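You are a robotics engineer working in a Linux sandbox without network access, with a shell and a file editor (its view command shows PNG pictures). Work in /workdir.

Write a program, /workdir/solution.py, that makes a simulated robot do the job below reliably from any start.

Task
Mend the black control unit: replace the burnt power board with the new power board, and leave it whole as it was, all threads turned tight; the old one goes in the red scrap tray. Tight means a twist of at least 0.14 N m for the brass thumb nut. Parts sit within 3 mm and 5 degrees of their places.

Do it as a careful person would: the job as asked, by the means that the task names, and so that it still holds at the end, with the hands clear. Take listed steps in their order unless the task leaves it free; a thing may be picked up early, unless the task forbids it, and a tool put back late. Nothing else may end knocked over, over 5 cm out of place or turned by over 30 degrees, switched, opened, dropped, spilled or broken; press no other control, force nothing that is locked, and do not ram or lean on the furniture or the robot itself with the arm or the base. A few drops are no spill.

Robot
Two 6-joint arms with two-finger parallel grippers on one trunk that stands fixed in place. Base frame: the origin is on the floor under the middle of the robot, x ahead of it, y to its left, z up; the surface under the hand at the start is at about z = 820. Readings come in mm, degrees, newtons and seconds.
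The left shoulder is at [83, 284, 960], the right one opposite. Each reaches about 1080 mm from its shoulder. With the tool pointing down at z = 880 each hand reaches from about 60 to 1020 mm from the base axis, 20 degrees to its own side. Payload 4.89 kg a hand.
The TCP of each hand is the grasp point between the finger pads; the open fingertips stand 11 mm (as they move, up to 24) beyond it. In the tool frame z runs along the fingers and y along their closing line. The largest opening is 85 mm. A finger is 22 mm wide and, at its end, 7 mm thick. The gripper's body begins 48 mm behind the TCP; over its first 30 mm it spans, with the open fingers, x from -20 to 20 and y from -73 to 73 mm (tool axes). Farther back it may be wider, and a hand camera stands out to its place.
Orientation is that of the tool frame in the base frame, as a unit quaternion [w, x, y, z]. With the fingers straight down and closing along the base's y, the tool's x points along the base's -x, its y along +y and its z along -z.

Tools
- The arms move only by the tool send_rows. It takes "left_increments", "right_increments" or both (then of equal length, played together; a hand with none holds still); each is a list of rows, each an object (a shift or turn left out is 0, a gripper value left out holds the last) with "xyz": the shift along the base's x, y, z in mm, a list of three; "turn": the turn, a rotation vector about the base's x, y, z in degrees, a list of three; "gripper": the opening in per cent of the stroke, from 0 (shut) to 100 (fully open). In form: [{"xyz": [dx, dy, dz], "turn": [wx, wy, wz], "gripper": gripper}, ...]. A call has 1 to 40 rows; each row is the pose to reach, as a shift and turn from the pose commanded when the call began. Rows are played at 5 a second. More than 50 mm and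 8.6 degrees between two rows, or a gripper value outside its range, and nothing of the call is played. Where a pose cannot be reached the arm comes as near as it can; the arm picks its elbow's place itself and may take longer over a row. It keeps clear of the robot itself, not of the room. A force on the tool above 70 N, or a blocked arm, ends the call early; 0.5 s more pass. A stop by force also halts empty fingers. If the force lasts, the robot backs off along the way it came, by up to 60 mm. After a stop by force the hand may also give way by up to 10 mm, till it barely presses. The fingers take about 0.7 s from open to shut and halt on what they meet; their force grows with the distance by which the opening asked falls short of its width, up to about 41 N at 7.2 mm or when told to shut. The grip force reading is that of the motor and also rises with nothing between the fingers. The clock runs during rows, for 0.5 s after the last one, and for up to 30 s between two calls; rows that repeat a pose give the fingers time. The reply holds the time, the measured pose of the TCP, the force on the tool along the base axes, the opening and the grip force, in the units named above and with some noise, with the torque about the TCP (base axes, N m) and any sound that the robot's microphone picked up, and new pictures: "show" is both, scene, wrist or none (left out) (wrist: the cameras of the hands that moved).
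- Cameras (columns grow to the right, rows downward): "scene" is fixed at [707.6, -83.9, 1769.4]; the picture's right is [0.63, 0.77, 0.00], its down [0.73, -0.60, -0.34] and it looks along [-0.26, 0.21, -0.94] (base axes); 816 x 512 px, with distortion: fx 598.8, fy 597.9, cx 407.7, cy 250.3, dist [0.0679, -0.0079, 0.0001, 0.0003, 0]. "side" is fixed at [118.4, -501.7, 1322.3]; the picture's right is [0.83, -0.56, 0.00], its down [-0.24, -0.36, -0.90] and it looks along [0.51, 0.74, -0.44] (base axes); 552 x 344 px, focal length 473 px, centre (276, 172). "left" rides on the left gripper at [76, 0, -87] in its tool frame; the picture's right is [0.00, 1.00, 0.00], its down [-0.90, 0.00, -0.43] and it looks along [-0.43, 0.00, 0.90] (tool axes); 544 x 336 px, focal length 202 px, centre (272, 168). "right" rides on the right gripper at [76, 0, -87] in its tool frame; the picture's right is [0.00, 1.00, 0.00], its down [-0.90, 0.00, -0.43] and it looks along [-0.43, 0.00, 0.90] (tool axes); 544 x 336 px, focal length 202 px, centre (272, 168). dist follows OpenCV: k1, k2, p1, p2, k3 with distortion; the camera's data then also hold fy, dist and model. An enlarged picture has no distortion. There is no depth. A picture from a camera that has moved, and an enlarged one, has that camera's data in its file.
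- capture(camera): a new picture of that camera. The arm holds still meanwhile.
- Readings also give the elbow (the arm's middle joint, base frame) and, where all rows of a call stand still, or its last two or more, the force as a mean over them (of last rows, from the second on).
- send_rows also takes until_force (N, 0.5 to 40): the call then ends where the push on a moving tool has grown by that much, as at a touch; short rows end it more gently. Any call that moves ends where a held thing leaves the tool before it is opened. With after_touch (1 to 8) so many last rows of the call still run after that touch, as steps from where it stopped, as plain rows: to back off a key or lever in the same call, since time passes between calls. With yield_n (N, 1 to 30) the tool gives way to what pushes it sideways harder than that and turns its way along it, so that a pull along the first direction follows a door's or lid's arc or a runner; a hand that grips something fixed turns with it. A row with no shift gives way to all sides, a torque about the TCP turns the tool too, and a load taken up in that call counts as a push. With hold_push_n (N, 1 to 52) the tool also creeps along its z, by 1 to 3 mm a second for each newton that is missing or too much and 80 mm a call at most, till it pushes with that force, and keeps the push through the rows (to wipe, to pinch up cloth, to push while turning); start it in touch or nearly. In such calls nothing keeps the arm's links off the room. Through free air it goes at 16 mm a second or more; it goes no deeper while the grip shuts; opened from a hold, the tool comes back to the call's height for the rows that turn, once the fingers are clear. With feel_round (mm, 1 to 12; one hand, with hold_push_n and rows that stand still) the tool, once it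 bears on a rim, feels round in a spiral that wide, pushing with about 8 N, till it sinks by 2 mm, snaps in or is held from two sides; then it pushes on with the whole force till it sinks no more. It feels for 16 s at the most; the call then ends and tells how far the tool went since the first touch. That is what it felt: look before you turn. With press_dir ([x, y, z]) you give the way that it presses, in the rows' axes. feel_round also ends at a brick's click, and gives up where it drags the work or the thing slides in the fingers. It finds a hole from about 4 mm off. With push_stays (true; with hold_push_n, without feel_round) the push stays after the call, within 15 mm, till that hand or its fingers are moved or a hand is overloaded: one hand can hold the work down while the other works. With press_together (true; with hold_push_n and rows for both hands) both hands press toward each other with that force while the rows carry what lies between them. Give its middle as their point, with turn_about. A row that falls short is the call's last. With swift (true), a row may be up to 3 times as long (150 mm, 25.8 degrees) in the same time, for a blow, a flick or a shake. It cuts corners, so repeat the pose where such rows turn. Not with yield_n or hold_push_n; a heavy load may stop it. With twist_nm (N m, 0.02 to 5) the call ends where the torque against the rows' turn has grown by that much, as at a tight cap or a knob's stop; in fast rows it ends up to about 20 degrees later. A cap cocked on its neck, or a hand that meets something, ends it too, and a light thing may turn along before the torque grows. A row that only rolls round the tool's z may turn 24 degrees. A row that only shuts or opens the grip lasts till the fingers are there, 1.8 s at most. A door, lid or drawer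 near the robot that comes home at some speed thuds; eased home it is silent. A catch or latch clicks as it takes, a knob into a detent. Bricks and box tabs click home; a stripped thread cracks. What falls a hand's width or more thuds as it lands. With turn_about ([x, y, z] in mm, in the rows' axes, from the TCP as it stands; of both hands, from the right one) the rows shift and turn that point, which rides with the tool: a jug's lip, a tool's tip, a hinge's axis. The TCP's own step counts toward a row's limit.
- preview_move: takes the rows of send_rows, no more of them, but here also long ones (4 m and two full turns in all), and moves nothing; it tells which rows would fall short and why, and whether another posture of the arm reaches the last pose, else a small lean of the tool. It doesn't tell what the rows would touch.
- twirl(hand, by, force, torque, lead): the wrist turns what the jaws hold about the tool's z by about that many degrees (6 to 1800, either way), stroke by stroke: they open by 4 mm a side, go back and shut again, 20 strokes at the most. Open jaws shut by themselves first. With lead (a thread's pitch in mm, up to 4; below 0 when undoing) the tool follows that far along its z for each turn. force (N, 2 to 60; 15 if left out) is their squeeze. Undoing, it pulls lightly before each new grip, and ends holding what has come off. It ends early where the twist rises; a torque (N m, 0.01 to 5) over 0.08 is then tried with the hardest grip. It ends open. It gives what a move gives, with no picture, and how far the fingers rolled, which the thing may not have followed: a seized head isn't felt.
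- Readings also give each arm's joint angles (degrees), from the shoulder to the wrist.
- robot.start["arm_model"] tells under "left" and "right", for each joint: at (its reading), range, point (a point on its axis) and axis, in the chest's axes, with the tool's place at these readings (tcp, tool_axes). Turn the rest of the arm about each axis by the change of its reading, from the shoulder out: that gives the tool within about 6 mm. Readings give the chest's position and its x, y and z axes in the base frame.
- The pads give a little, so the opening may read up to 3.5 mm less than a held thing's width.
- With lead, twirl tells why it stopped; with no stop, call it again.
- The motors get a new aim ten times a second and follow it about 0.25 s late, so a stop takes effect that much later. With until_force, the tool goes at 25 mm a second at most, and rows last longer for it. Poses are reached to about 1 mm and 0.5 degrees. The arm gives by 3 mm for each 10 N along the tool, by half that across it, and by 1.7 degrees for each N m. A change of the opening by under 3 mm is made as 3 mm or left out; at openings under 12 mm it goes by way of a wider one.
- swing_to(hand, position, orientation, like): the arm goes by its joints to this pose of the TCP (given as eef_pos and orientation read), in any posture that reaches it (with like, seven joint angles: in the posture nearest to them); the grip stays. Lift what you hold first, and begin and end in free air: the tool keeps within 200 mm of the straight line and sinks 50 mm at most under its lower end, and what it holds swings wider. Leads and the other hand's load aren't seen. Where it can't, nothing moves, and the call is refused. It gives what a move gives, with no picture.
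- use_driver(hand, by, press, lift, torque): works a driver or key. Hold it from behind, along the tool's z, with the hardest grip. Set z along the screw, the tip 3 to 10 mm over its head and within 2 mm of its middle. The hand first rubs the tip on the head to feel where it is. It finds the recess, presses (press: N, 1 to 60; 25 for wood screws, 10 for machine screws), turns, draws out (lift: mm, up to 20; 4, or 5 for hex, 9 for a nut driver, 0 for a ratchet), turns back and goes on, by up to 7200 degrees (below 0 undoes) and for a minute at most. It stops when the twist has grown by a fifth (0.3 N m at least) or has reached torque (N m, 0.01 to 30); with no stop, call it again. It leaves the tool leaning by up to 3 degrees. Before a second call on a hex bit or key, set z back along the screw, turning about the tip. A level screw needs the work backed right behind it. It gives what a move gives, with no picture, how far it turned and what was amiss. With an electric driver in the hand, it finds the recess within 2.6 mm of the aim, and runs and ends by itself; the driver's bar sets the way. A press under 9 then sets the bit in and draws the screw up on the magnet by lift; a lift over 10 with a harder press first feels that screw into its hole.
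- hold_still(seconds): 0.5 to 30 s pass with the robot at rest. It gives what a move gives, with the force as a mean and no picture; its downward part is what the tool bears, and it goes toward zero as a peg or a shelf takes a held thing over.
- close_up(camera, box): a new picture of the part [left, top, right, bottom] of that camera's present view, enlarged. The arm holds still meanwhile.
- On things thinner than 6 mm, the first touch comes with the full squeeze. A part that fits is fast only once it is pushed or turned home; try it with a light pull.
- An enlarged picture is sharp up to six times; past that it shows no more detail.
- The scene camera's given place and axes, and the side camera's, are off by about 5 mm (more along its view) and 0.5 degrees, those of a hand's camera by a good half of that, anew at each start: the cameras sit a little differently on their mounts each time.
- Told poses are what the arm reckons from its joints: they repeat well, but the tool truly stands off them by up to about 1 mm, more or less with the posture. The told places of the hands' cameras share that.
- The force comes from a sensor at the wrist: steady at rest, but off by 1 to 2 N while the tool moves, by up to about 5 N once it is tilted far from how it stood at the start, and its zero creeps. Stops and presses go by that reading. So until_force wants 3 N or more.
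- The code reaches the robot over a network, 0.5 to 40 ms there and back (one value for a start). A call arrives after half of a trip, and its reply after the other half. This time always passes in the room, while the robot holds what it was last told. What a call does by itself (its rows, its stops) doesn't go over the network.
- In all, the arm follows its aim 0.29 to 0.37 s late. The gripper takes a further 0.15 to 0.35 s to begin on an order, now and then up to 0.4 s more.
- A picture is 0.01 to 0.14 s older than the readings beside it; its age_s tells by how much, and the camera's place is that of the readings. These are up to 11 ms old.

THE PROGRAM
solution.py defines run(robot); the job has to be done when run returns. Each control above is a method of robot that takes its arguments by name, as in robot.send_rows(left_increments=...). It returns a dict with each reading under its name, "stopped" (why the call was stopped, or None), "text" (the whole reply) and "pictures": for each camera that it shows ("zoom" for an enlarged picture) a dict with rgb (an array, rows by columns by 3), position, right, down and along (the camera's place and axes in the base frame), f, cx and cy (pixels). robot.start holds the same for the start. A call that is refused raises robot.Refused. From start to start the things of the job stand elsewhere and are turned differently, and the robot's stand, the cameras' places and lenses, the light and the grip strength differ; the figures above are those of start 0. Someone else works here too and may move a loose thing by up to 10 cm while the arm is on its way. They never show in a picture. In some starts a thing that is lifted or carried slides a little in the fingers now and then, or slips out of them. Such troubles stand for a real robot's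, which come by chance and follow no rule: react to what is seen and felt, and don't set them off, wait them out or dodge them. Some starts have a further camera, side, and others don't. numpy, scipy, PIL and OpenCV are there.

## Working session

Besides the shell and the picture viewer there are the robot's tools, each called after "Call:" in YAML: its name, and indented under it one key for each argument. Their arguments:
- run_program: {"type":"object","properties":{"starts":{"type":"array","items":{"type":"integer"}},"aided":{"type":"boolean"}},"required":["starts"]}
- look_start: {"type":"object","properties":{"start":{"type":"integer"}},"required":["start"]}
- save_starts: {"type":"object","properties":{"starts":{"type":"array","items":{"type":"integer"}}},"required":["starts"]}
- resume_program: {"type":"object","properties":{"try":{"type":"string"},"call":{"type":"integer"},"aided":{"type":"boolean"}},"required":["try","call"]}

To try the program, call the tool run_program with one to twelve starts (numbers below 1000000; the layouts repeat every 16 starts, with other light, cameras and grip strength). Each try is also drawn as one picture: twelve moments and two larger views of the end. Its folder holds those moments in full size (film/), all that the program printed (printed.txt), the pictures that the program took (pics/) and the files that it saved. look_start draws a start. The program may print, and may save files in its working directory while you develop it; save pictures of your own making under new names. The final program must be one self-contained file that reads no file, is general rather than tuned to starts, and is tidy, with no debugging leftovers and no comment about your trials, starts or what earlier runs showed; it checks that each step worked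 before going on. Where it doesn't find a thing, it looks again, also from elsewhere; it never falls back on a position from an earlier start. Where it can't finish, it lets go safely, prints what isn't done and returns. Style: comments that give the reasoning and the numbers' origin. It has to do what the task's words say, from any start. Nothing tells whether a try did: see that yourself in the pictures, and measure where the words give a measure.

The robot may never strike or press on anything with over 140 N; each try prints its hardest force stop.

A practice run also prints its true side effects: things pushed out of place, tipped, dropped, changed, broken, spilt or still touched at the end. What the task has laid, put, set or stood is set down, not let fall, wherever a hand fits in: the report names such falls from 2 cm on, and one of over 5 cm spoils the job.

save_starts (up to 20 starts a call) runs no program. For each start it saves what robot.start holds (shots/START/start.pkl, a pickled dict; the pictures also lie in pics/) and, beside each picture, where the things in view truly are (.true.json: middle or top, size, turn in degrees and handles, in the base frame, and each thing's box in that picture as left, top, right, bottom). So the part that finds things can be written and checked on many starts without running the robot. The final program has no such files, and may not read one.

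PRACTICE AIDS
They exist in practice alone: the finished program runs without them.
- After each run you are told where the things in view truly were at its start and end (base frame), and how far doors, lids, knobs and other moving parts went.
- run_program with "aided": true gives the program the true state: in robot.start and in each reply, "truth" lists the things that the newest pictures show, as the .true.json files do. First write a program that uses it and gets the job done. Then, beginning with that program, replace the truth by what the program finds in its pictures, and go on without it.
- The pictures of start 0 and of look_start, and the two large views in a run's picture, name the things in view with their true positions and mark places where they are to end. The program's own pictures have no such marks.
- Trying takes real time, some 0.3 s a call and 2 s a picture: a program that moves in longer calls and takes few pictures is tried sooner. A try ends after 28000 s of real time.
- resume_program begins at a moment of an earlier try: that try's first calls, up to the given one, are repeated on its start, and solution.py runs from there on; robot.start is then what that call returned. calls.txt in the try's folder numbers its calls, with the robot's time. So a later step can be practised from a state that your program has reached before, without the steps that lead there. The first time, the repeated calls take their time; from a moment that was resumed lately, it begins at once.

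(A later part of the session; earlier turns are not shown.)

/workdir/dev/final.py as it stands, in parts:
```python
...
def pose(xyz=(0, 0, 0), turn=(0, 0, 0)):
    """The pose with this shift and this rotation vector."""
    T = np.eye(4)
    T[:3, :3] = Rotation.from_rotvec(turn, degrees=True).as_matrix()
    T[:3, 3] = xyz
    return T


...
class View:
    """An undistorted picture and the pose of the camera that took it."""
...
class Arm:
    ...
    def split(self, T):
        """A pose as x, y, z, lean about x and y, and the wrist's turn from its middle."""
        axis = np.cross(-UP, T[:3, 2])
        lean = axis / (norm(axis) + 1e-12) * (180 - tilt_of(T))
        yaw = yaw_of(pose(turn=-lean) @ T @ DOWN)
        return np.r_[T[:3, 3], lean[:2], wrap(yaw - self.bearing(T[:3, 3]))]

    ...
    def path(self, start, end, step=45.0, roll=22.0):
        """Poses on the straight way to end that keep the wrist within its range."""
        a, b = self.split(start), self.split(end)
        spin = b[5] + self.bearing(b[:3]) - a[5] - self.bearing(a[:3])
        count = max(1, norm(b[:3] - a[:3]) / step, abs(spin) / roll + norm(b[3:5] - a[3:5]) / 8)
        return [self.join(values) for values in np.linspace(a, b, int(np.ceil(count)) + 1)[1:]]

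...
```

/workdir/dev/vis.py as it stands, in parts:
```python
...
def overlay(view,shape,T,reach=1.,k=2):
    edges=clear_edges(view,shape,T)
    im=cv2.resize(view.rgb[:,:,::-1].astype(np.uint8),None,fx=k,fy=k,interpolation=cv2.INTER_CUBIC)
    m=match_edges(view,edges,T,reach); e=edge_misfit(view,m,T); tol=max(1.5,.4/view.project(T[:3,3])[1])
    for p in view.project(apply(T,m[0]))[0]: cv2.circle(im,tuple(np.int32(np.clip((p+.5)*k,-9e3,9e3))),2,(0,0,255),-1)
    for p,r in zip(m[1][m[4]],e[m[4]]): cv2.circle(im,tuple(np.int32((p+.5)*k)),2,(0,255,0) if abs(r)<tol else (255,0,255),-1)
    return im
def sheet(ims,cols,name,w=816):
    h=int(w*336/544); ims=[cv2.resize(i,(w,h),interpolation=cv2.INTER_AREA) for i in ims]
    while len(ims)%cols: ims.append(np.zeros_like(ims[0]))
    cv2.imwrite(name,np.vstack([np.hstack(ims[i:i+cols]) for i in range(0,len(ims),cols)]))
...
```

```bash
cd /workdir; cat dev/src/70_repair.py dev/debug.py dev/build.sh dev/vis.py
```

```text
# ----------------------------------------------------------------------------
# The repair.
# ----------------------------------------------------------------------------

PITCH = 1.0                                 # of the studs' thread
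STROKE = 2 * WRIST_TURN / 360 * PITCH       # a nut's travel in one full turn of the wrist


class Repair(Handling):

    def find_case(self, turn=None):
        """Look at the case from straight above, with the hand in line with it."""
        def vantage():
            options = [self.case.at @ flat(0, 0, TRANSIT, end) @ DOWN for end in (0, 180)]
            now = self.hand.split(self.hand.aim)[5] if turn is None else turn
            options.sort(key=lambda T: (not self.hand.reaches(T), abs(self.hand.split(T)[5] - now)))
            return self.hand, options[0]

        self.find(self.case, vantage)

    def rolls(self, point, start, end, rise=0.0, per_row=23.8):
        """Steps that roll the upright hand about a point, from one turn of the wrist to another."""
        shares = np.linspace(0, 1, int(np.ceil(abs(end - start) / per_row)) + 1)[1:]
        return [(self.hand.upright(point + UP * rise * s, start + (end - start) * s), None)
                for s in shares]

    def unscrew(self, nut, seat):
        """Turn a nut off its stud and leave it in the fingers."""
        hand = self.hand
        self.find(self.case, lambda: (hand, hand.upright((self.case.at @ seat)[:3, 3], -WRIST_TURN)))
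        nut.at = self.case.at @ seat
        point = nut.at[:3, 3] + UP * NUT.grip_z
        self.grasp(hand, nut, inv(nut.at) @ hand.upright(point, -WRIST_TURN))
        for stroke in range(12):
            steps = []
            if stroke:
                here = hand.upright(point, WRIST_TURN)
                steps = [(here, None), (here, 31)] + self.rolls(point, WRIST_TURN, -WRIST_TURN)
                steps.append((steps[-1][0], 16))
            steps += self.rolls(point, -WRIST_TURN, WRIST_TURN, STROKE)
            point = point + UP * STROKE
            # A nut that is still on the thread holds against 2 mm of lift with about 4 N.
            hand.play(steps + [(hand.upright(point + 2 * UP, WRIST_TURN), None)] * 3)
            if hand.read('force')[2] > self.unloaded - 1.6:
                hand.set_fingers(0)
                return self.lift()
        raise GiveUp(f'the {nut.name} does not come off')

    def remove_nut(self, nut, seat):
        self.unscrew(nut, seat)
        self.set_down(self.parking(nut))

    def remove_lid(self):
        self.lid.at = self.case.at @ LID_SEAT
        self.park(self.lid)
        self.case.shape = CASE

    def holding_down(self):
        """Poses for the hand that draws the logic board and for the one that holds the case down.

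        The helper comes in along the case, leaning by 50 degrees so that the two hands clear
        each other, and rests a fingertip on either long rim.
        """
        options = []
        for end, turn in itertools.product((0, 180), (180, 90, 270)):
            hold = self.case.at @ flat(0, 0, 0, end) @ pose((-48, 0, RIM + 19), (0, -50, 0)) @ DOWN
            grip = grip_pose(LOGIC, end + turn)
            chains = self.helper.joints(hold), self.hand.joints(self.case.at @ LOGIC_SEAT @ grip)
            if chains[0] is not None and chains[1] is not None:
                room = gap(chains[0][:4], chains[1])
                options.append((min(room, 160) + 10 * (turn == 180), grip, hold))
        if not options:
            raise GiveUp('the second hand cannot reach the case to hold it down')
        return max(options, key=lambda option: option[0])[1:]

    def remove_logic(self):
        """The logic board is a push fit, which holds more than the case weighs."""
        hand, helper, logic = self.hand, self.helper, self.logic
        self.find(self.case, lambda: (hand, self.case.at @ LOGIC_SEAT @ self.holding_down()[0]))
        logic.at = self.case.at @ LOGIC_SEAT
        grip, hold = self.holding_down()
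        self.grasp(hand, logic, grip)
        away = lifted(hold @ pose((0, 0, -70)), 25)
        helper.move(away, 74)       # 74 mm puts the pads' middles over the rims
        helper.settle(lifted(hold, 8))
        if not helper.feel(lifted(hold, -6), 14):
            raise GiveUp('the second hand missed the rim')
        helper.play([(lifted(helper.aim, -depth), None) for depth in (1.5, 3, 3)])
        hand.play([(lifted(hand.aim, height), None) for height in (1, 2, 3, 4, 5, 6, 6, 6)], until_force=25)
        helper.move(lifted(hold, 12), step=4)
        helper.move(away)
        self.rest(helper)
        self.lift()
        self.set_down(self.parking(logic))

    def scrap(self):
        self.find_case()
        self.burnt.at = self.case.at @ POWER_SEAT
        self.find(self.tray, lambda: (self.hand, self.lookout(self.tray.at[:, 3], 0, 150)))
        goals = [self.tray.at @ flat(0, 0, TRAY_FLOOR, end + yaw) for end in (0, 180) for yaw in (0, -18, 18)]
        self.set_down(self.take(self.burnt, goals, False))

    def insert(self, thing, seat, entry):
        hand = self.hand
        turns = range(0, 360, 15) if thing.shape is NUT else [0]
        plan = self.take(thing, [self.case.at @ seat @ flat(0, 0, 0, turn) for turn in turns], True)
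        seat = inv(self.case.at) @ plan.goal
        T = plan.goal @ plan.grip
        was = self.case.at
        if thing.shape is not NUT:
            side = np.sign((inv(T) @ hand.aim)[1, 3])
            self.carry(T @ pose((0, side * 110, 0)))
            self.confirm(hand.name, self.case)
            print('beside', show(was), show(self.case.at))
            self.case.at = was
        self.carry(T)
        self.regard()
        height = self.lower(self.case.at @ seat, entry)
        print('inserted', thing.name, height)
        return height

    def fit_power(self):
        self.find_case()
        self.insert(self.new, POWER_SEAT, PIN_TIP - 4)
        self.release()

    def fit_logic(self):
        self.find_case()
        self.insert(self.logic, LOGIC_SEAT, STUD_TIP - 27)
        for i in range(8):
            reply = self.hand.play([(lifted(self.hand.aim, -1), None)] * 3)
            if 'click' in reply['text']:
                break
        self.release()

    def fit_lid(self):
        self.find_case()
        self.insert(self.lid, LID_SEAT, STUD_TIP - 41)
        self.release()
        self.case.shape = UNIT

    def fit_nut(self, nut, seat):
        hand = self.hand
        self.find_case()
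        self.insert(nut, seat, STUD_TIP - 47)
        raise GiveUp('so far')

    def run(self):
        self.survey()
        for nut, seat in zip(self.nuts, NUT_SEATS):
            self.remove_nut(nut, seat)
        self.remove_lid()
        self.remove_logic()
        self.scrap()
        self.fit_power()
        self.fit_logic()
        self.fit_lid()
        for nut, seat in zip(self.nuts, NUT_SEATS):
            self.fit_nut(nut, seat)


def run(robot):
    try:
        Repair(robot).run()
    except (GiveUp, Slipped) as reason:
        print('Not done:', reason)


# ---- development wrapper ----
import pickle as _pk, sys as _sys, time as _tm, traceback as _tb
np.set_printoptions(precision=2, suppress=True, linewidth=200)
_log = open('log.txt', 'w'); _n = dict(call=0, pic=0); _fits = []
def show(T): return np.r_[T[:3, 3], yaw_of(T), turn_of(inv(levelled(T)) @ T)[:2]]
def LOG(*a): print(*a, file=_log, flush=True)
def _who():
    names = [f.name for f in _tb.extract_stack()[:-2] if not f.name.startswith(('_', '<')) and f.name not in ('run', 'play', 'main')]
    return '.'.join(names[-3:])
class _Robot:
    def __init__(s, r): s._r = r; s.start = r.start; s.Refused = r.Refused
    def __getattr__(s, k):
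        def call(**kw):
            o = getattr(s._r, k)(**kw); _n['call'] += 1
            if k == 'close_up': _n['pic'] = _n['call']; o['pictures']['zoom']['call'] = _n['call']
            return o
        return call
_play = Arm.play
def play(self, steps, **o):
    r = _play(self, steps, **o); e = inv(steps[-1][0]) @ self.tool
    extra = [l for l in r['text'].split('\n') if not l.startswith(('time_s', 'left_', 'right_', 'chest', 'right joints', 'left joints', 'stopped', 'truth'))]
    LOG('%3d t%.1f %s %s n%d' % (_n['call'], r['time_s'], self.name[0], _who(), len(steps)), self.split(self.tool).round(1), 'e', (self.tool - steps[-1][0])[:3, 3].round(1), round(norm(turn_of(e)), 2),
        'F', self.read('force'), 'Mz', self.read('moment')[2], 'w', self.read('gripper_width'), (r['stopped'] or '')[:60], ' '.join(extra)[:120])
    return r
Arm.play = play
_vi = View.__init__
def _init(self, p, mount=np.eye(4)): _vi(self, p, mount); self.call = p.get('call')
View.__init__ = _init
_fit = fit
def fit(views, shape, guess, slack, reach, calibrate=False):
    m0 = views[0].mount
    T, q = _fit(views, shape, guess, slack, reach, calibrate)
    name = [k for k, v in globals().items() if v is shape and k.isupper()][0]
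    LOG('      fit', views[0].call, _who(), name, 'q %.2f' % q, show(T), 'd', show(inv(guess) @ T), *((views[0].mount[:3, 3], turn_of(views[0].mount)) if calibrate else ()))
    _fits.append(dict(calls=[v.call for v in views], shape=name, guess=guess, slack=slack, reach=reach, T=T, q=q, mount=views[0].mount, m0=m0, who=_who()))
    _pk.dump(_fits, open('fits.pkl', 'wb'))
    return T, q
_seek = seek
def seek(view, shape, middle, radius, z):
    r = _seek(view, shape, middle, radius, z); LOG('      seek', view.call, z, [(round(float(s), 2), show(T)[[0, 1, 3]]) for s, T in r]); return r
_run = run
def run(robot):
    t = _tm.time(); _run(_Robot(robot)); LOG('wall', _tm.time() - t)
cd /workdir; cat dev/src/*.py > dev/final.py; if [ "$1" = final ]; then cp dev/final.py solution.py; else cat dev/final.py dev/debug.py $1 > solution.py; fi; python -c "import solution" && wc -l solution.py
import glob,pickle,sys
for f in sorted(glob.glob('/workdir/dev/src/[0-3]*.py')): exec(compile(open(f).read(),f,'exec'))
np.set_printoptions(precision=2,suppress=True,linewidth=170)
def L(n): return pickle.load(open('/workdir/runs/'+n+'.pkl','rb'))
def overlay(view,shape,T,reach=1.,k=2):
    edges=clear_edges(view,shape,T)
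    im=cv2.resize(view.rgb[:,:,::-1].astype(np.uint8),None,fx=k,fy=k,interpolation=cv2.INTER_CUBIC)
    m=match_edges(view,edges,T,reach); e=edge_misfit(view,m,T); tol=max(1.5,.4/view.project(T[:3,3])[1])
    for p in view.project(apply(T,m[0]))[0]: cv2.circle(im,tuple(np.int32(np.clip((p+.5)*k,-9e3,9e3))),2,(0,0,255),-1)
    for p,r in zip(m[1][m[4]],e[m[4]]): cv2.circle(im,tuple(np.int32((p+.5)*k)),2,(0,255,0) if abs(r)<tol else (255,0,255),-1)
    return im
def sheet(ims,cols,name,w=816):
    h=int(w*336/544); ims=[cv2.resize(i,(w,h),interpolation=cv2.INTER_AREA) for i in ims]
    while len(ims)%cols: ims.append(np.zeros_like(ims[0]))
    cv2.imwrite(name,np.vstack([np.hstack(ims[i:i+cols]) for i in range(0,len(ims),cols)]))
def show(T): return np.r_[T[:3,3],yaw_of(T),turn_of(inv(levelled(T))@T)[:2]]
```

```bash
cd /workdir; ls runs/014_start0 | head; grep -n "fit " runs/014_start0/log.txt | cut -c1-200 | head -60
```

```text
calls.txt
film
film.png
fits.pkl
log.txt
pics
printed.txt
solution.py
3:      fit 3 search.sight.confirm UNIT q 0.89 [669.03  41.38 819.95 -66.37  -0.    -0.  ] d [ 2.37 -1.12 -0.05 -2.37 -0.   -0.  ]
5:      fit 5 search.sight.confirm POWER q 0.50 [494.52 -35.39 819.87 145.96   0.     0.  ] d [-0.65  0.01 -0.13  1.96  0.    0.  ]
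6:      fit 5 search.sight.confirm POWER q 0.96 [494.66 -35.48 819.68 -34.07   0.    -0.02] d [ 0.16  0.   -0.19 -0.04  0.   -0.02]
8:      fit 7 search.sight.confirm TRAY q 1.00 [469.21 192.33 819.82 -46.45   0.     0.  ] d [-2.15 -1.15 -0.18  1.55  0.    0.  ]
10:      fit 9 survey.find.confirm UNIT q 0.84 [667.73  42.28 820.22 -66.63  -0.02  -0.  ] d [-1.35 -0.83  0.28 -0.26 -0.01  0.  ]
17:      fit 11 survey UNIT q 0.82 [668.27  42.05 820.01 -66.62  -0.01  -0.02] d [ 0.42  0.41  0.01  0.01 -0.01 -0.02] [-0.09 -0.29  0.7 ] [-0.13  0.08  0.03]
19:      fit 27 unscrew.find.confirm UNIT q 0.75 [668.13  42.02 819.94 -66.62  -0.01  -0.03] d [-0.03 -0.14 -0.07  0.   -0.   -0.01]
34:      fit 42 remove_nut.set_down.regard NUT q 0.96 [ 747.95 -138.64  898.3  -133.84    1.43   -0.05] d [-0.75 -1.33 -2.82  0.    0.92  0.36]
44:      fit 52 set_down.find.confirm NUT q 0.81 [ 749.1  -139.1   819.98 -123.08    0.      0.  ] d [ 0.9   0.63 -0.02 -3.08  0.    0.  ]
46:      fit 54 unscrew.find.confirm UNIT q 0.62 [667.55  41.15 819.92 -66.29  -0.02  -0.03] d [ 0.57 -0.88 -0.01  0.33 -0.01  0.  ]
61:      fit 69 remove_nut.set_down.regard NUT q 0.75 [ 547.34   70.92  898.6  -121.37    0.72   -0.17] d [-0.65 -0.47 -1.42  0.    0.67  0.18]
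71:      fit 79 set_down.find.confirm NUT q 0.88 [549.47  71.14 820.01 -99.03  -0.    -0.  ] d [ 0.59  1.6   0.01  0.97 -0.   -0.  ]
73:      fit 81 fetch.find.confirm LID q 0.65 [667.88  40.72 861.15 -66.1   -0.02  -0.06] d [ 0.55  0.12  0.22  0.19 -0.   -0.03]
80:      fit 88 park.set_down.regard LID q 0.71 [ 859.36 -159.47  898.49  -79.77    0.14   -0.16] d [-1.25  0.48  0.11  0.13  0.18  0.11]
90:      fit 98 set_down.find.confirm LID q 0.99 [ 860.01 -160.32  819.86  -80.36    0.     -0.02] d [ 1.3  -0.22 -0.14 -0.36  0.   -0.02]
92:      fit 100 remove_logic.find.confirm CASE q 0.97 [668.11  40.7  820.15 -66.1   -0.01  -0.02] d [0.64 0.33 0.23 0.18 0.01 0.01]
110:      fit 118 remove_logic.set_down.regard LOGIC q 0.74 [ 632.01 -125.79  902.23  -79.83    0.52    0.16] d [-1.26  0.53 -0.23  0.15  0.63  0.25]
120:      fit 128 set_down.find.confirm LOGIC q 1.00 [ 632.29 -126.57  819.99  -80.29    0.     -0.01] d [ 0.61  0.19 -0.01 -0.29  0.   -0.01]
122:      fit 130 find_case.find.confirm CASE q 0.97 [667.86  40.64 820.03 -66.06  -0.    -0.02] d [-0.05 -0.26 -0.13  0.05  0.01 -0.  ]
124:      fit 132 scrap.find.confirm TRAY q 1.00 [468.89 193.73 819.92 -46.79   0.    -0.01] d [-1.24  0.74  0.1  -0.34  0.   -0.01]
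126:      fit 134 fetch.find.confirm BURNT q 0.75 [667.76  41.09 823.76 -66.14   0.    -0.02] d [-0.45  0.09 -0.27 -0.09  0.   -0.01]
127:      fit 134 fetch.find.confirm BURNT q 0.58 [667.74  41.14 823.67 113.85  -0.01   0.02] d [ 0.05 -0.01 -0.09 -0.01 -0.01  0.  ]
135:      fit 142 scrap.set_down.regard BURNT q 0.66 [468.29 193.02 901.27 -47.2    0.19  -0.41] d [-0.97 -0.38  1.06  0.08  0.11 -0.06]
145:      fit 152 set_down.find.confirm BURNT q 0.94 [468.3  192.99 823.74 -46.67   0.02  -0.02] d [ 0.14 -0.94 -0.18  0.12  0.01 -0.02]
146:      fit 152 set_down.find.confirm BURNT q 0.61 [468.29 193.03 823.63 133.31  -0.03   0.04] d [ 0.04 -0.02 -0.1  -0.02 -0.01  0.02]
148:      fit 154 find_case.find.confirm CASE q 0.97 [667.74  40.68 820.05 -66.06  -0.    -0.02] d [-0.09 -0.09  0.02 -0.    0.   -0.01]
150:      fit 156 fetch.find.confirm POWER q 0.90 [493.33 -34.01 819.6  -34.36  -0.    -0.04] d [-1.92  0.47 -0.08 -0.29 -0.01 -0.01]
151:      fit 156 fetch.find.confirm POWER q 0.61 [493.31 -33.99 819.47 145.63   0.     0.06] d [ 0.03 -0.   -0.13 -0.01 -0.    0.02]
159:      fit 164 fit_power.insert.confirm CASE q 0.71 [667.95  41.   820.18 -66.03   0.01  -0.01] d [-0.2   0.33  0.13  0.02  0.01  0.01]
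161:      fit 166 fit_power.insert.regard POWER q 0.68 [667.85  40.05 901.99 -66.14   0.36  -0.22] d [-0.25  0.68  1.75 -0.17  0.23 -0.19]
171:      fit 176 find_case.find.confirm CASE q 0.97 [667.63  40.81 820.16 -66.08   0.    -0.02] d [-0.15 -0.05  0.11 -0.02  0.    0.  ]
173:      fit 178 fetch.find.confirm LOGIC q 1.00 [ 632.51 -126.92  819.81  -80.26    0.     -0.02] d [ 0.38  0.15 -0.19  0.03  0.   -0.01]
181:      fit 186 fit_logic.insert.confirm CASE q 0.69 [667.82  40.68 820.19 -66.05   0.02  -0.02] d [ 0.19  0.12  0.03  0.03  0.02 -0.  ]
183:      fit 188 fit_logic.insert.regard LOGIC q 0.66 [666.96  40.67 903.55 -66.23  -0.51  -0.24] d [-1.04 -0.11  1.3  -0.21 -0.57 -0.18]
201:      fit 206 find_case.find.confirm CASE q 0.97 [667.73  40.61 820.28 -66.06   0.01  -0.01] d [0.23 0.01 0.11 0.02 0.01 0.01]
203:      fit 208 fetch.find.confirm LID q 0.99 [ 859.89 -160.02  819.8   -80.35    0.     -0.04] d [-0.31 -0.06 -0.06  0.01  0.   -0.02]
211:      fit 216 fit_lid.insert.confirm CASE q 0.70 [669.14  41.01 820.35 -67.37   0.    -0.01] d [ 0.2   1.45  0.07 -1.31 -0.    0.  ]
213:      fit 218 fit_lid.insert.regard LID q 0.45 [667.26  39.26 899.2  -66.35  -0.08   0.39] d [-0.02  0.17  0.8   0.04 -0.11  0.51]
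223:      fit 228 find_case.find.confirm UNIT q 0.97 [667.32  39.52 820.43 -66.34   0.05  -0.02] d [ 0.83 -0.82  0.15 -0.28  0.04 -0.01]
225:      fit 230 fetch.find.confirm NUT q 0.77 [ 749.   -139.47  820.   -123.08   -0.      0.  ] d [ 0.36  0.12  0.03 -0.   -0.    0.  ]
233:      fit 238 fit_nut.insert.regard NUT q 0.64 [ 687.72   -6.78  899.72 -111.65   -0.1    -0.08] d [-2.88 -1.01 -0.98 -0.   -0.4   0.15]
```

```bash
cd /workdir; tail -32 runs/014_start0/log.txt | cut -c1-220; echo; tail -14 runs/014_start15/log.txt | cut -c1-330
```

```text
214 t403.2 r lift.rise.move n3 [ 859.5 -160.1  931.8   -0.     0.2   91. ] e [-0.4 -0.1 -0.2] 0.24 F [-0.1 -0.2 -1.9] Mz -0.04 w 20.5  
215 t405.3 r carry.travel.move n7 [767.4  85.3 931.1   0.1   0.1  87.2] e [-0.9  0.1 -0.9] 0.17 F [ 0.  -0.5 -1.5] Mz -0.02 w 20.5  
      fit 216 fit_lid.insert.confirm CASE q 0.70 [669.14  41.01 820.35 -67.37   0.    -0.01] d [ 0.2   1.45  0.07 -1.31 -0.    0.  ]
217 t406.9 r carry.travel.move n4 [666.9  40.1 931.9   0.2   0.   86.8] e [-0.8 -0.5 -0.1] 0.2 F [ 0.4  0.  -1.4] Mz -0.02 w 20.5  
      fit 218 fit_lid.insert.regard LID q 0.45 [667.26  39.26 899.2  -66.35  -0.08   0.39] d [-0.02  0.17  0.8   0.04 -0.11  0.51]
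219 t408.0 r insert.lower.move n2 [667.   40.2 931.5  -0.3  -0.4  86.8] e [ 0.  -0.3 -0.5] 0.28 F [ 0.  -0.3 -1.2] Mz -0.02 w 20.5  
220 t409.7 r insert.lower.feel n5 [666.8  40.5 920.9  -0.3  -0.4  86.8] e [-0.2 -0.  -0.6] 0.28 F [ 0.3 -0.1 -0.7] Mz -0.02 w 20.5  
221 t410.7 r lower.settle.move n2 [666.9  40.6 917.5  -0.3  -0.4  86.8] e [-0.1  0.1  0. ] 0.28 F [ 0.5 -0.3 -1.3] Mz -0.01 w 20.5  
222 t411.8 r lower.settle.move n2 [666.9  40.6 917.1  -0.2  -0.4  87.3] e [-0.1  0.1 -0.4] 0.33 F [ 0.6  0.3 -1. ] Mz -0.02 w 20.5  
223 t412.9 r lower.settle.move n2 [667.   40.7 917.4  -0.6  -0.   86.8] e [ 0.   0.2 -0.1] 0.39 F [ 0.3 -0.7 -1.1] Mz -0.02 w 20.5  
224 t416.5 r insert.lower.feel n16 [667.1  40.1 893.6   0.   -0.   86.9] e [ 0.1 -0.4  4.1] 0.51 F [-0.1 -0.1  0.7] Mz -0.01 w 20.5 stopped in row 16 (right hand): the force on the tool change 
225 t418.0 r fit_lid.release.set_fingers n2 [667.1  40.1 893.6  -0.2  -0.   86.9] e [0. 0. 0.] 0.16 F [-0.3  0.3  0.1] Mz 0.0 w 32.4  
226 t419.2 r release.rise.move n3 [666.6  40.2 932.7  -0.2  -0.   86.9] e [-0.5  0.1  0.7] 0.16 F [-0.5 -0.2 -0.2] Mz -0.04 w 32.4  
227 t421.1 r find.travel.move n2 [667.3  41.1 932.9  -0.2  -0.   86.8] e [-0.4  0.5  0.6] 0.15 F [-0.4 -0.5 -0.4] Mz -0.03 w 85.3  
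      fit 228 find_case.find.confirm UNIT q 0.97 [667.32  39.52 820.43 -66.34   0.05  -0.02] d [ 0.83 -0.82  0.15 -0.28  0.04 -0.01]
229 t423.1 r find.travel.move n6 [ 749.3 -139.6  932.5   -0.2    0.    75.2] e [ 0.2 -0.5  0.5] 0.16 F [-0.3  0.1  0. ] Mz -0.02 w 85.3  
      fit 230 fetch.find.confirm NUT q 0.77 [ 749.   -139.47  820.   -123.08   -0.      0.  ] d [ 0.36  0.12  0.03 -0.   -0.    0.  ]
231 t424.8 r fetch.grasp.move n2 [ 749.3 -139.5  932.4   -0.3    0.    75.2] e [ 0.3 -0.   0.4] 0.33 F [-0.3  0.  -0.1] Mz -0.02 w 31.6  
232 t428.5 r fetch.grasp.feel n15 [ 748.7 -139.   869.2   -0.3    0.    75.1] e [-0.3  0.5  0.2] 0.33 F [-0.1 -0.1 -0.5] Mz -0.01 w 31.6  
233 t430.7 r fetch.grasp.feel n8 [ 749.  -139.1  851.7   -0.3    0.    75.1] e [0.  0.4 0.7] 0.33 F [-0.3 -0.9  0. ] Mz -0.01 w 31.6  
234 t432.2 r fetch.grasp.set_fingers n2 [ 749.  -139.1  851.7   -0.3    0.    75.1] e [0.  0.4 0.7] 0.33 F [-0.2 -0.9  0.1] Mz -0.02 w 20.0  
235 t434.3 r fetch.lift.move n7 [ 749.  -139.5  886.3   -0.3    0.    75.1] e [ 0.  -0.   0.3] 0.33 F [ 0.1  0.1 -0.8] Mz -0.03 w 20.0  
236 t435.5 r lift.rise.move n3 [ 749.1 -139.5  932.5   -0.3    0.    75.1] e [ 0.1 -0.   0.5] 0.33 F [-0.2  0.  -0.4] Mz -0.03 w 20.0  
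237 t437.2 r carry.travel.move n5 [687.8  -8.1 932.9  -0.5  -0.2  75.5] e [-0.3  0.   0.9] 0.54 F [-0.2 -0.9 -0.8] Mz -0.03 w 20.0  
      fit 238 fit_nut.insert.regard NUT q 0.64 [ 687.72   -6.78  899.72 -111.65   -0.1    -0.08] d [-2.88 -1.01 -0.98 -0.   -0.4   0.15]
239 t438.3 r insert.lower.move n2 [687.  -10.3 932.5  -0.9  -0.5  75.6] e [-0.8  0.3  0.5] 0.34 F [-0.1 -0.1 -0.5] Mz -0.02 w 20.0  
240 t439.8 r insert.lower.feel n4 [687.1 -10.4 922.9  -0.8  -0.6  75.6] e [-0.7  0.2  0.8] 0.38 F [-0.3 -0.3 -0.4] Mz -0.02 w 20.0  
241 t440.9 r lower.settle.move n2 [687.1  -9.9 918.7  -0.8  -0.6  75.6] e [-0.7  0.7  0.6] 0.38 F [ 0.3  0.  -0.4] Mz -0.01 w 20.0  
242 t441.9 r lower.settle.move n2 [688.2 -11.2 917.7  -0.5  -0.3  76. ] e [ 0.4 -0.6 -0.4] 0.19 F [-0.2 -0.4 -0.7] Mz -0.02 w 20.0  
243 t443.0 r lower.settle.move n2 [688.1 -11.2 918.6  -0.5  -0.3  76. ] e [ 0.3 -0.6  0.5] 0.19 F [-0.4 -0.2 -0.6] Mz -0.02 w 20.0  
244 t444.9 r insert.lower.feel n13 [687.9 -11.  911.4  -0.5  -0.3  76. ] e [ 0.1 -0.4 15.3] 0.19 F [-0.8  0.1  0.9] Mz 0.0 w 20.0 stopped in row 7 (right hand): the force on the tool changed 
wall 768.5009536743164

101 t236.7 r set_down.release.set_fingers n2 [ 874.3 -150.   853.1    0.    -0.2   10.4] e [-0.1  0.   0.1] 0.0 F [-0.1 -0.8  0.6] Mz -0.02 w 32.4  
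102 t238.4 r release.rise.move n5 [ 874.7 -150.   931.8    0.1   -0.3   10.4] e [ 0.3  0.  -0.2] 0.11 F [ 0.3 -0.5 -0.3] Mz -0.04 w 32.8  
103 t240.5 r find.travel.move n2 [ 874.7 -150.   931.8    0.1   -0.3   10.4] e [ 0.3  0.  -0.2] 0.11 F [ 0.  -0.3 -0.3] Mz -0.04 w 85.1  
      fit 104 set_down.find.confirm LID q 0.99 [ 875.1  -150.13  819.85   20.07    0.      0.01] d [ 0.05 -0.16 -0.15  0.07  0.    0.01]
105 t242.5 r find.travel.move n6 [699.3 -76.  931.8  -0.2  -0.  -79. ] e [-0.3 -0.4 -0.2] 0.29 F [ 0.3 -0.3  0.5] Mz -0.01 w 85.1  
      fit 106 remove_logic.find.confirm CASE q 1.00 [699.27 -74.62 819.94  30.07   0.04   0.04] d [ 0.24  0.96  0.11  1.21 -0.02  0.01]
107 t244.5 r remove_logic.grasp.move n6 [ 699.7  -75.1  932.1   -0.1    0.2 -167.6] e [ 0.4 -0.5  0.1] 0.19 F [0.  0.1 0.5] Mz 0.0 w 29.5  
108 t247.2 r remove_logic.grasp.feel n10 [ 699.6  -74.8  894.4   -0.2    0.2 -167.6] e [ 0.3 -0.2  0.2] 0.25 F [-0.1 -0.5  0.5] Mz -0.01 w 29.5  
109 t249.5 r remove_logic.grasp.feel n8 [ 699.6  -74.7  876.3   -0.2    0.2 -167.6] e [ 0.3 -0.1  0.1] 0.25 F [-0.3 -0.2  0.8] Mz -0.01 w 29.5  
110 t251.0 r remove_logic.grasp.set_fingers n2 [ 699.6  -74.7  876.4   -0.1    0.2 -167.6] e [ 0.3 -0.1  0.2] 0.21 F [-0.3  0.4  0.4] Mz -0.02 w 18.0  
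111 t254.2 l remove_logic.move n15 [579.1 -43.7 985.6  21.4 -36.5  55.2] e [-32.3  81.9  32.6] 9.47 F [-3.6  1.4  1.1] Mz -0.3 w 74.3  left hand out of reach, approached as far as the arm can: row 12 (row 12: the arm would meet the other arm; short by 4.0
112 t255.1 l remove_logic.move n4 [580.2 -44.  985.5  21.3 -36.7  55.2] e [-31.2  81.6  32.5] 9.38 F [-4.2  2.1  1.5] Mz -0.38 w 74.3  left hand out of reach, approached as far as the arm can: row 1 (row 1: the arm would meet the other arm; short by 31.0 
113 t256.0 l remove_logic.move n4 [580.2 -44.  985.6  21.3 -36.7  55.2] e [-31.2  81.6  32.6] 9.38 F [-4.1  2.   1.3] Mz -0.35 w 74.3  left hand out of reach, approached as far as the arm can: row 1 (row 1: the arm would meet the other arm; short by 31.0 
wall 470.08528780937195
```

```bash
cd /workdir; ls runs/014_start0/pics | head -8; cat runs/014_start0/pics/$(ls runs/014_start0/pics | grep json | tail -1); ls runs/014_start0/pics | tail -4; head -40 runs/014_start0/calls.txt | cut -c1-150 | tail -15
```

```text
000_left.json
000_left.png
000_right.json
000_right.png
000_scene.json
000_scene.png
000_side.json
000_side.png
{"position": [698.7, -83.6, 1020.6], "right": [-0.9894, -0.1455, -0.0036], "down": [-0.1334, 0.8972, 0.4209], "along": [-0.058, 0.4169, -0.9071], "f": 828.0, "cx": 267.9, "cy": 28.7, "age_s": 0.041}268_zoom.json
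268_zoom.png
276_zoom.json
276_zoom.png
26 20.4 s send_rows
27 20.4 s close_up
28 22.3 s send_rows
29 24.2 s send_rows
30 26.4 s send_rows
31 27.9 s send_rows
32 32.0 s send_rows
33 40.4 s send_rows
34 50.0 s send_rows
35 58.9 s send_rows
36 67.5 s send_rows
37 76.2 s send_rows
38 84.9 s send_rows
39 87.0 s send_rows
40 88.9 s send_rows
```

```bash
cd /workdir; ls runs/014_start0/pics | grep png | tr '\n' ' '; python - <<'E'
import pickle
f=pickle.load(open('runs/014_start0/fits.pkl','rb'))
print([x['calls'] for x in f])
E
tail -3 runs/014_start0/calls.txt
```

```text
000_left.png 000_right.png 000_scene.png 000_side.png 002_zoom.png 003_zoom.png 004_zoom.png 005_zoom.png 006_zoom.png 007_zoom.png 010_zoom.png 012_zoom.png 013_zoom.png 015_zoom.png 016_zoom.png 019_zoom.png 020_zoom.png 022_zoom.png 024_zoom.png 027_zoom.png 028_zoom.png 030_zoom.png 054_zoom.png 066_zoom.png 069_zoom.png 091_zoom.png 103_zoom.png 105_zoom.png 113_zoom.png 124_zoom.png 126_zoom.png 147_zoom.png 158_zoom.png 160_zoom.png 162_zoom.png 164_zoom.png 173_zoom.png 184_zoom.png 186_zoom.png 188_zoom.png 197_zoom.png 199_zoom.png 210_zoom.png 212_zoom.png 221_zoom.png 223_zoom.png 242_zoom.png 244_zoom.png 253_zoom.png 255_zoom.png 266_zoom.png 268_zoom.png 276_zoom.png [[3], [5], [5], [7], [9], [11, 14, 17, 20, 22, 24], [27], [42], [52], [54], [69], [79], [81], [88], [98], [100], [118], [128], [130], [132], [134], [134], [142], [152], [152], [154], [156], [156], [164], [166], [176], [178], [186], [188], [206], [208], [216], [218], [228], [230], [238]]
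242 441.9 s send_rows
243 443.0 s send_rows
244 444.9 s send_rows
```

```bash
cd /workdir; cat >> dev/vis.py <<'E'
import json,os
def picmap(run):
    calls=[int(l.split()[0]) for l in open(f'/workdir/runs/{run}/calls.txt') if 'close_up' in l]
    pics=sorted(glob.glob(f'/workdir/runs/{run}/pics/*_zoom.png'),key=lambda p:int(os.path.basename(p).split('_')[0]))
    return dict(zip(calls,pics))
def load(run,call,mount=np.eye(4)):
    p=picmap(run)[call]; d=json.load(open(p[:-3]+'json')); d['rgb']=cv2.imread(p)[:,:,::-1]
    return View(d,mount)
def fits(run): return pickle.load(open(f'/workdir/runs/{run}/fits.pkl','rb'))
def fitim(run,call,k=2,which=-1):
    f=[f for f in fits(run) if f['calls'][0]==call][which]
    return overlay(load(run,call,f['mount']),globals()[f['shape']],f['T'],k=k)
E
cd dev; python - <<'E'
from vis import *
ims=[fitim('014_start0',c) for c in (42,69,238)]
f=[f['calls'][0] for f in fits('014_start1') if f['shape']=='NUT' and 'regard' in f['who']]
ims+=[fitim('014_start1',c) for c in f]
sheet(ims,3,'/tmp/a.png',600)
E
grep "regard NUT" ../runs/014_start1/log.txt ../runs/014_start15/log.txt | cut -c1-200
```

```text
../runs/014_start1/log.txt:      fit 42 remove_nut.set_down.regard NUT q 0.84 [ 600.66 -182.7   898.96  -84.88    0.3    -0.22] d [ 0.81 -0.14 -1.41 -0.    0.27 -0.68]
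../runs/014_start1/log.txt:      fit 69 remove_nut.set_down.regard NUT q 0.77 [540.06  15.46 899.32 -71.71  -0.71  -0.18] d [ 0.24 -1.13 -1.11  0.   -0.78 -0.06]
../runs/014_start1/log.txt:      fit 238 fit_nut.insert.regard NUT q 0.74 [687.41 -95.84 899.63 -78.49   0.11  -0.01] d [ 0.86  0.56 -0.89  0.   -0.01 -0.22]
../runs/014_start15/log.txt:      fit 46 remove_nut.set_down.regard NUT q 0.82 [ 766.65 -222.36  899.15  -43.78    0.05   -0.37] d [-0.7  -0.3  -1.8  -0.   -0.01 -0.18]
../runs/014_start15/log.txt:      fit 74 remove_nut.set_down.regard NUT q 0.60 [668.88  77.91 899.43  -1.95  -0.82  -0.06] d [ 0.3  -0.   -1.23  0.01 -0.84 -0.02]
```

View /tmp/a.png

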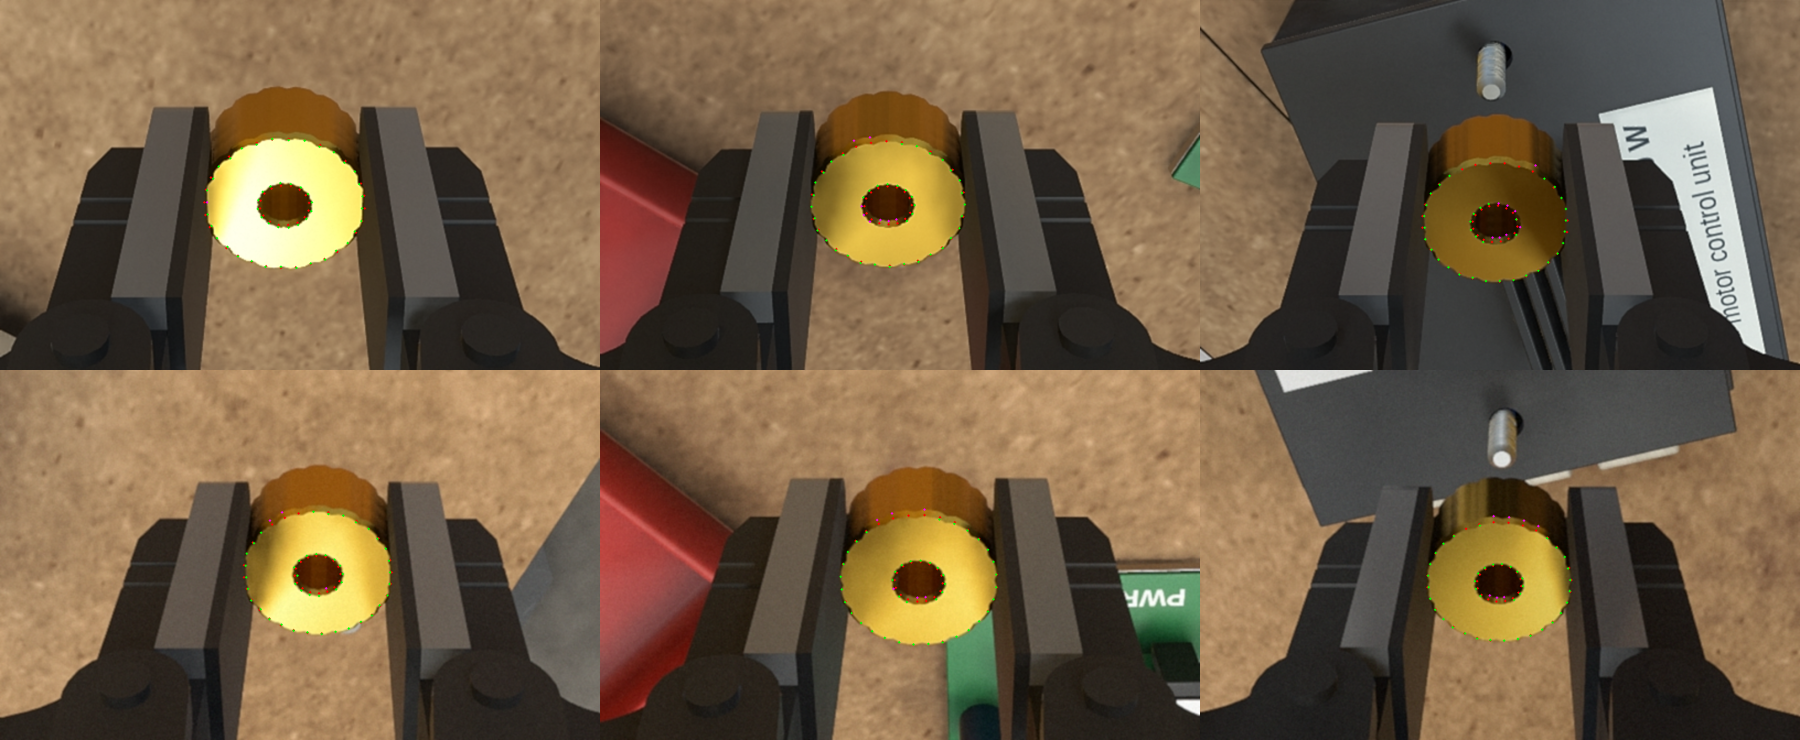

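```bash
cd /workdir/dev; python - <<'E'
from vis import *
st=pickle.load(open('/workdir/shots/0/start.pkl','rb'))
def tool(st,n='right'):
    w,x,y,z=st[n+'_orientation']; return pose(st[n+'_eef_pos'],Rotation.from_quat([x,y,z,w]).as_rotvec(degrees=True))
for run,s in (('014_start0',0),('014_start1',1),('014_start15',15)):
    st=pickle.load(open(f'/workdir/shots/{s}/start.pkl','rb'))
    lens=inv(tool(st))@View(st['pictures']['right']).told
    for f in fits(run):
        if 'regard' in f['who']:
            v=load(run,f['calls'][0],f['mount']); t=v.told@inv(lens)
            print(run,f['calls'],f['shape'],'guess',(inv(t)@f['guess'])[:3,3],'fit',(inv(t)@f['T'])[:3,3],'q %.2f'%f['q'], 'slack',np.array(f['slack']))
im=fitim('014_start0',238,k=3); cv2.imwrite('/tmp/a.png',im[250:850,500:1100])
E
```

```text
014_start0 [42] NUT guess [ 0.    0.4  30.84] fit [-1.1  -0.64 33.65] q 0.96 slack [2.43 4.25 2.01 4.13 1.94 1.01]
014_start0 [69] NUT guess [-0.43  0.23 31.2 ] fit [-0.63 -0.54 32.62] q 0.75 slack [2.86 4.27 2.01 4.09 2.39 1.01]
014_start0 [88] LID guess [ 0.52 -0.12 33.15] fit [-0.73 -0.6  33.05] q 0.71 slack [4.   1.5  2.   1.   4.   1.01]
014_start0 [118] LOGIC guess [-0.04 -0.06 28.55] fit [-1.3  -0.59 28.77] q 0.74 slack [4.01 1.52 2.01 1.01 4.   1.01]
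014_start0 [142] BURNT guess [ 0.44 -0.94 31.14] fit [-0.53 -0.56 30.08] q 0.66 slack [4.01 1.51 2.01 1.01 4.   1.  ]
014_start0 [166] POWER guess [-0.79  0.   31.09] fit [-1.04 -0.68 29.34] q 0.68 slack [4.01 1.52 2.02 1.02 4.01 1.01]
014_start0 [188] LOGIC guess [-0.2  -0.79 29.09] fit [-1.23 -0.67 27.79] q 0.66 slack [4.01 1.52 2.01 1.02 4.01 1.01]
014_start0 [218] LID guess [ 0.  -0.5 33. ] fit [-0.01 -0.67 32.2 ] q 0.45 slack [4.01 1.51 2.   1.01 4.   1.  ]
014_start0 [238] NUT guess [ 0.19 -0.01 31.7 ] fit [-2.81 -0.57 32.66] q 0.64 slack [4.22 3.31 2.02 2.87 3.97 1.01]
014_start1 [42] NUT guess [-0.53 -0.33 31.35] fit [-0.31  0.46 32.76] q 0.84 slack [3.07 4.26 2.01 4.05 2.62 1.02]
014_start1 [69] NUT guess [-0.38 -0.11 31.34] fit [-1.38  0.47 32.45] q 0.77 slack [2.68 4.27 2.01 4.11 2.2  1.01]
014_start1 [88] LID guess [ 0.06  0.07 33.07] fit [ 1.1   0.46 33.32] q 0.59 slack [4.01 1.51 2.02 1.01 4.   1.02]
014_start1 [118] LOGIC guess [-0.12 -0.11 28.29] fit [ 0.49  0.5  28.6 ] q 0.75 slack [4.01 1.5  2.02 1.01 4.   1.01]
014_start1 [142] BURNT guess [-0.1  -0.23 31.62] fit [-0.44  0.43 30.9 ] q 0.67 slack [4.02 1.52 2.02 1.02 4.01 1.01]
014_start1 [166] POWER guess [ 0.05 -0.68 31.84] fit [ 1.48  0.45 31.12] q 0.68 slack [4.01 1.51 2.01 1.01 4.   1.01]
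014_start1 [188] LOGIC guess [-1.03  0.21 29.1 ] fit [-0.57  0.37 27.38] q 0.70 slack [4.01 1.51 2.02 1.01 4.   1.01]
014_start1 [218] LID guess [ 0.19 -0.19 33.29] fit [-0.44  0.4  33.06] q 0.50 slack [4.01 1.52 2.01 1.01 4.   1.01]
014_start1 [238] NUT guess [ 0.08  0.34 30.73] fit [-0.94  0.4  31.61] q 0.74 slack [4.22 3.3  2.01 2.86 3.97 1.01]
014_start15 [46] NUT guess [ 0.15 -0.19 31.48] fit [-0.55  0.06 33.28] q 0.82 slack [4.1  1.77 2.02 1.27 4.06 1.01]
014_start15 [74] NUT guess [ 0.25  0.04 30.65] fit [ 0.54  0.06 31.88] q 0.60 slack [4.05 1.64 2.   1.14 4.03 1.  ]
014_start15 [94] LID guess [-0.23  0.1  33.28] fit [-0.47 -0.02 33.19] q 0.70 slack [4.01 1.52 2.01 1.02 4.   1.  ]
```

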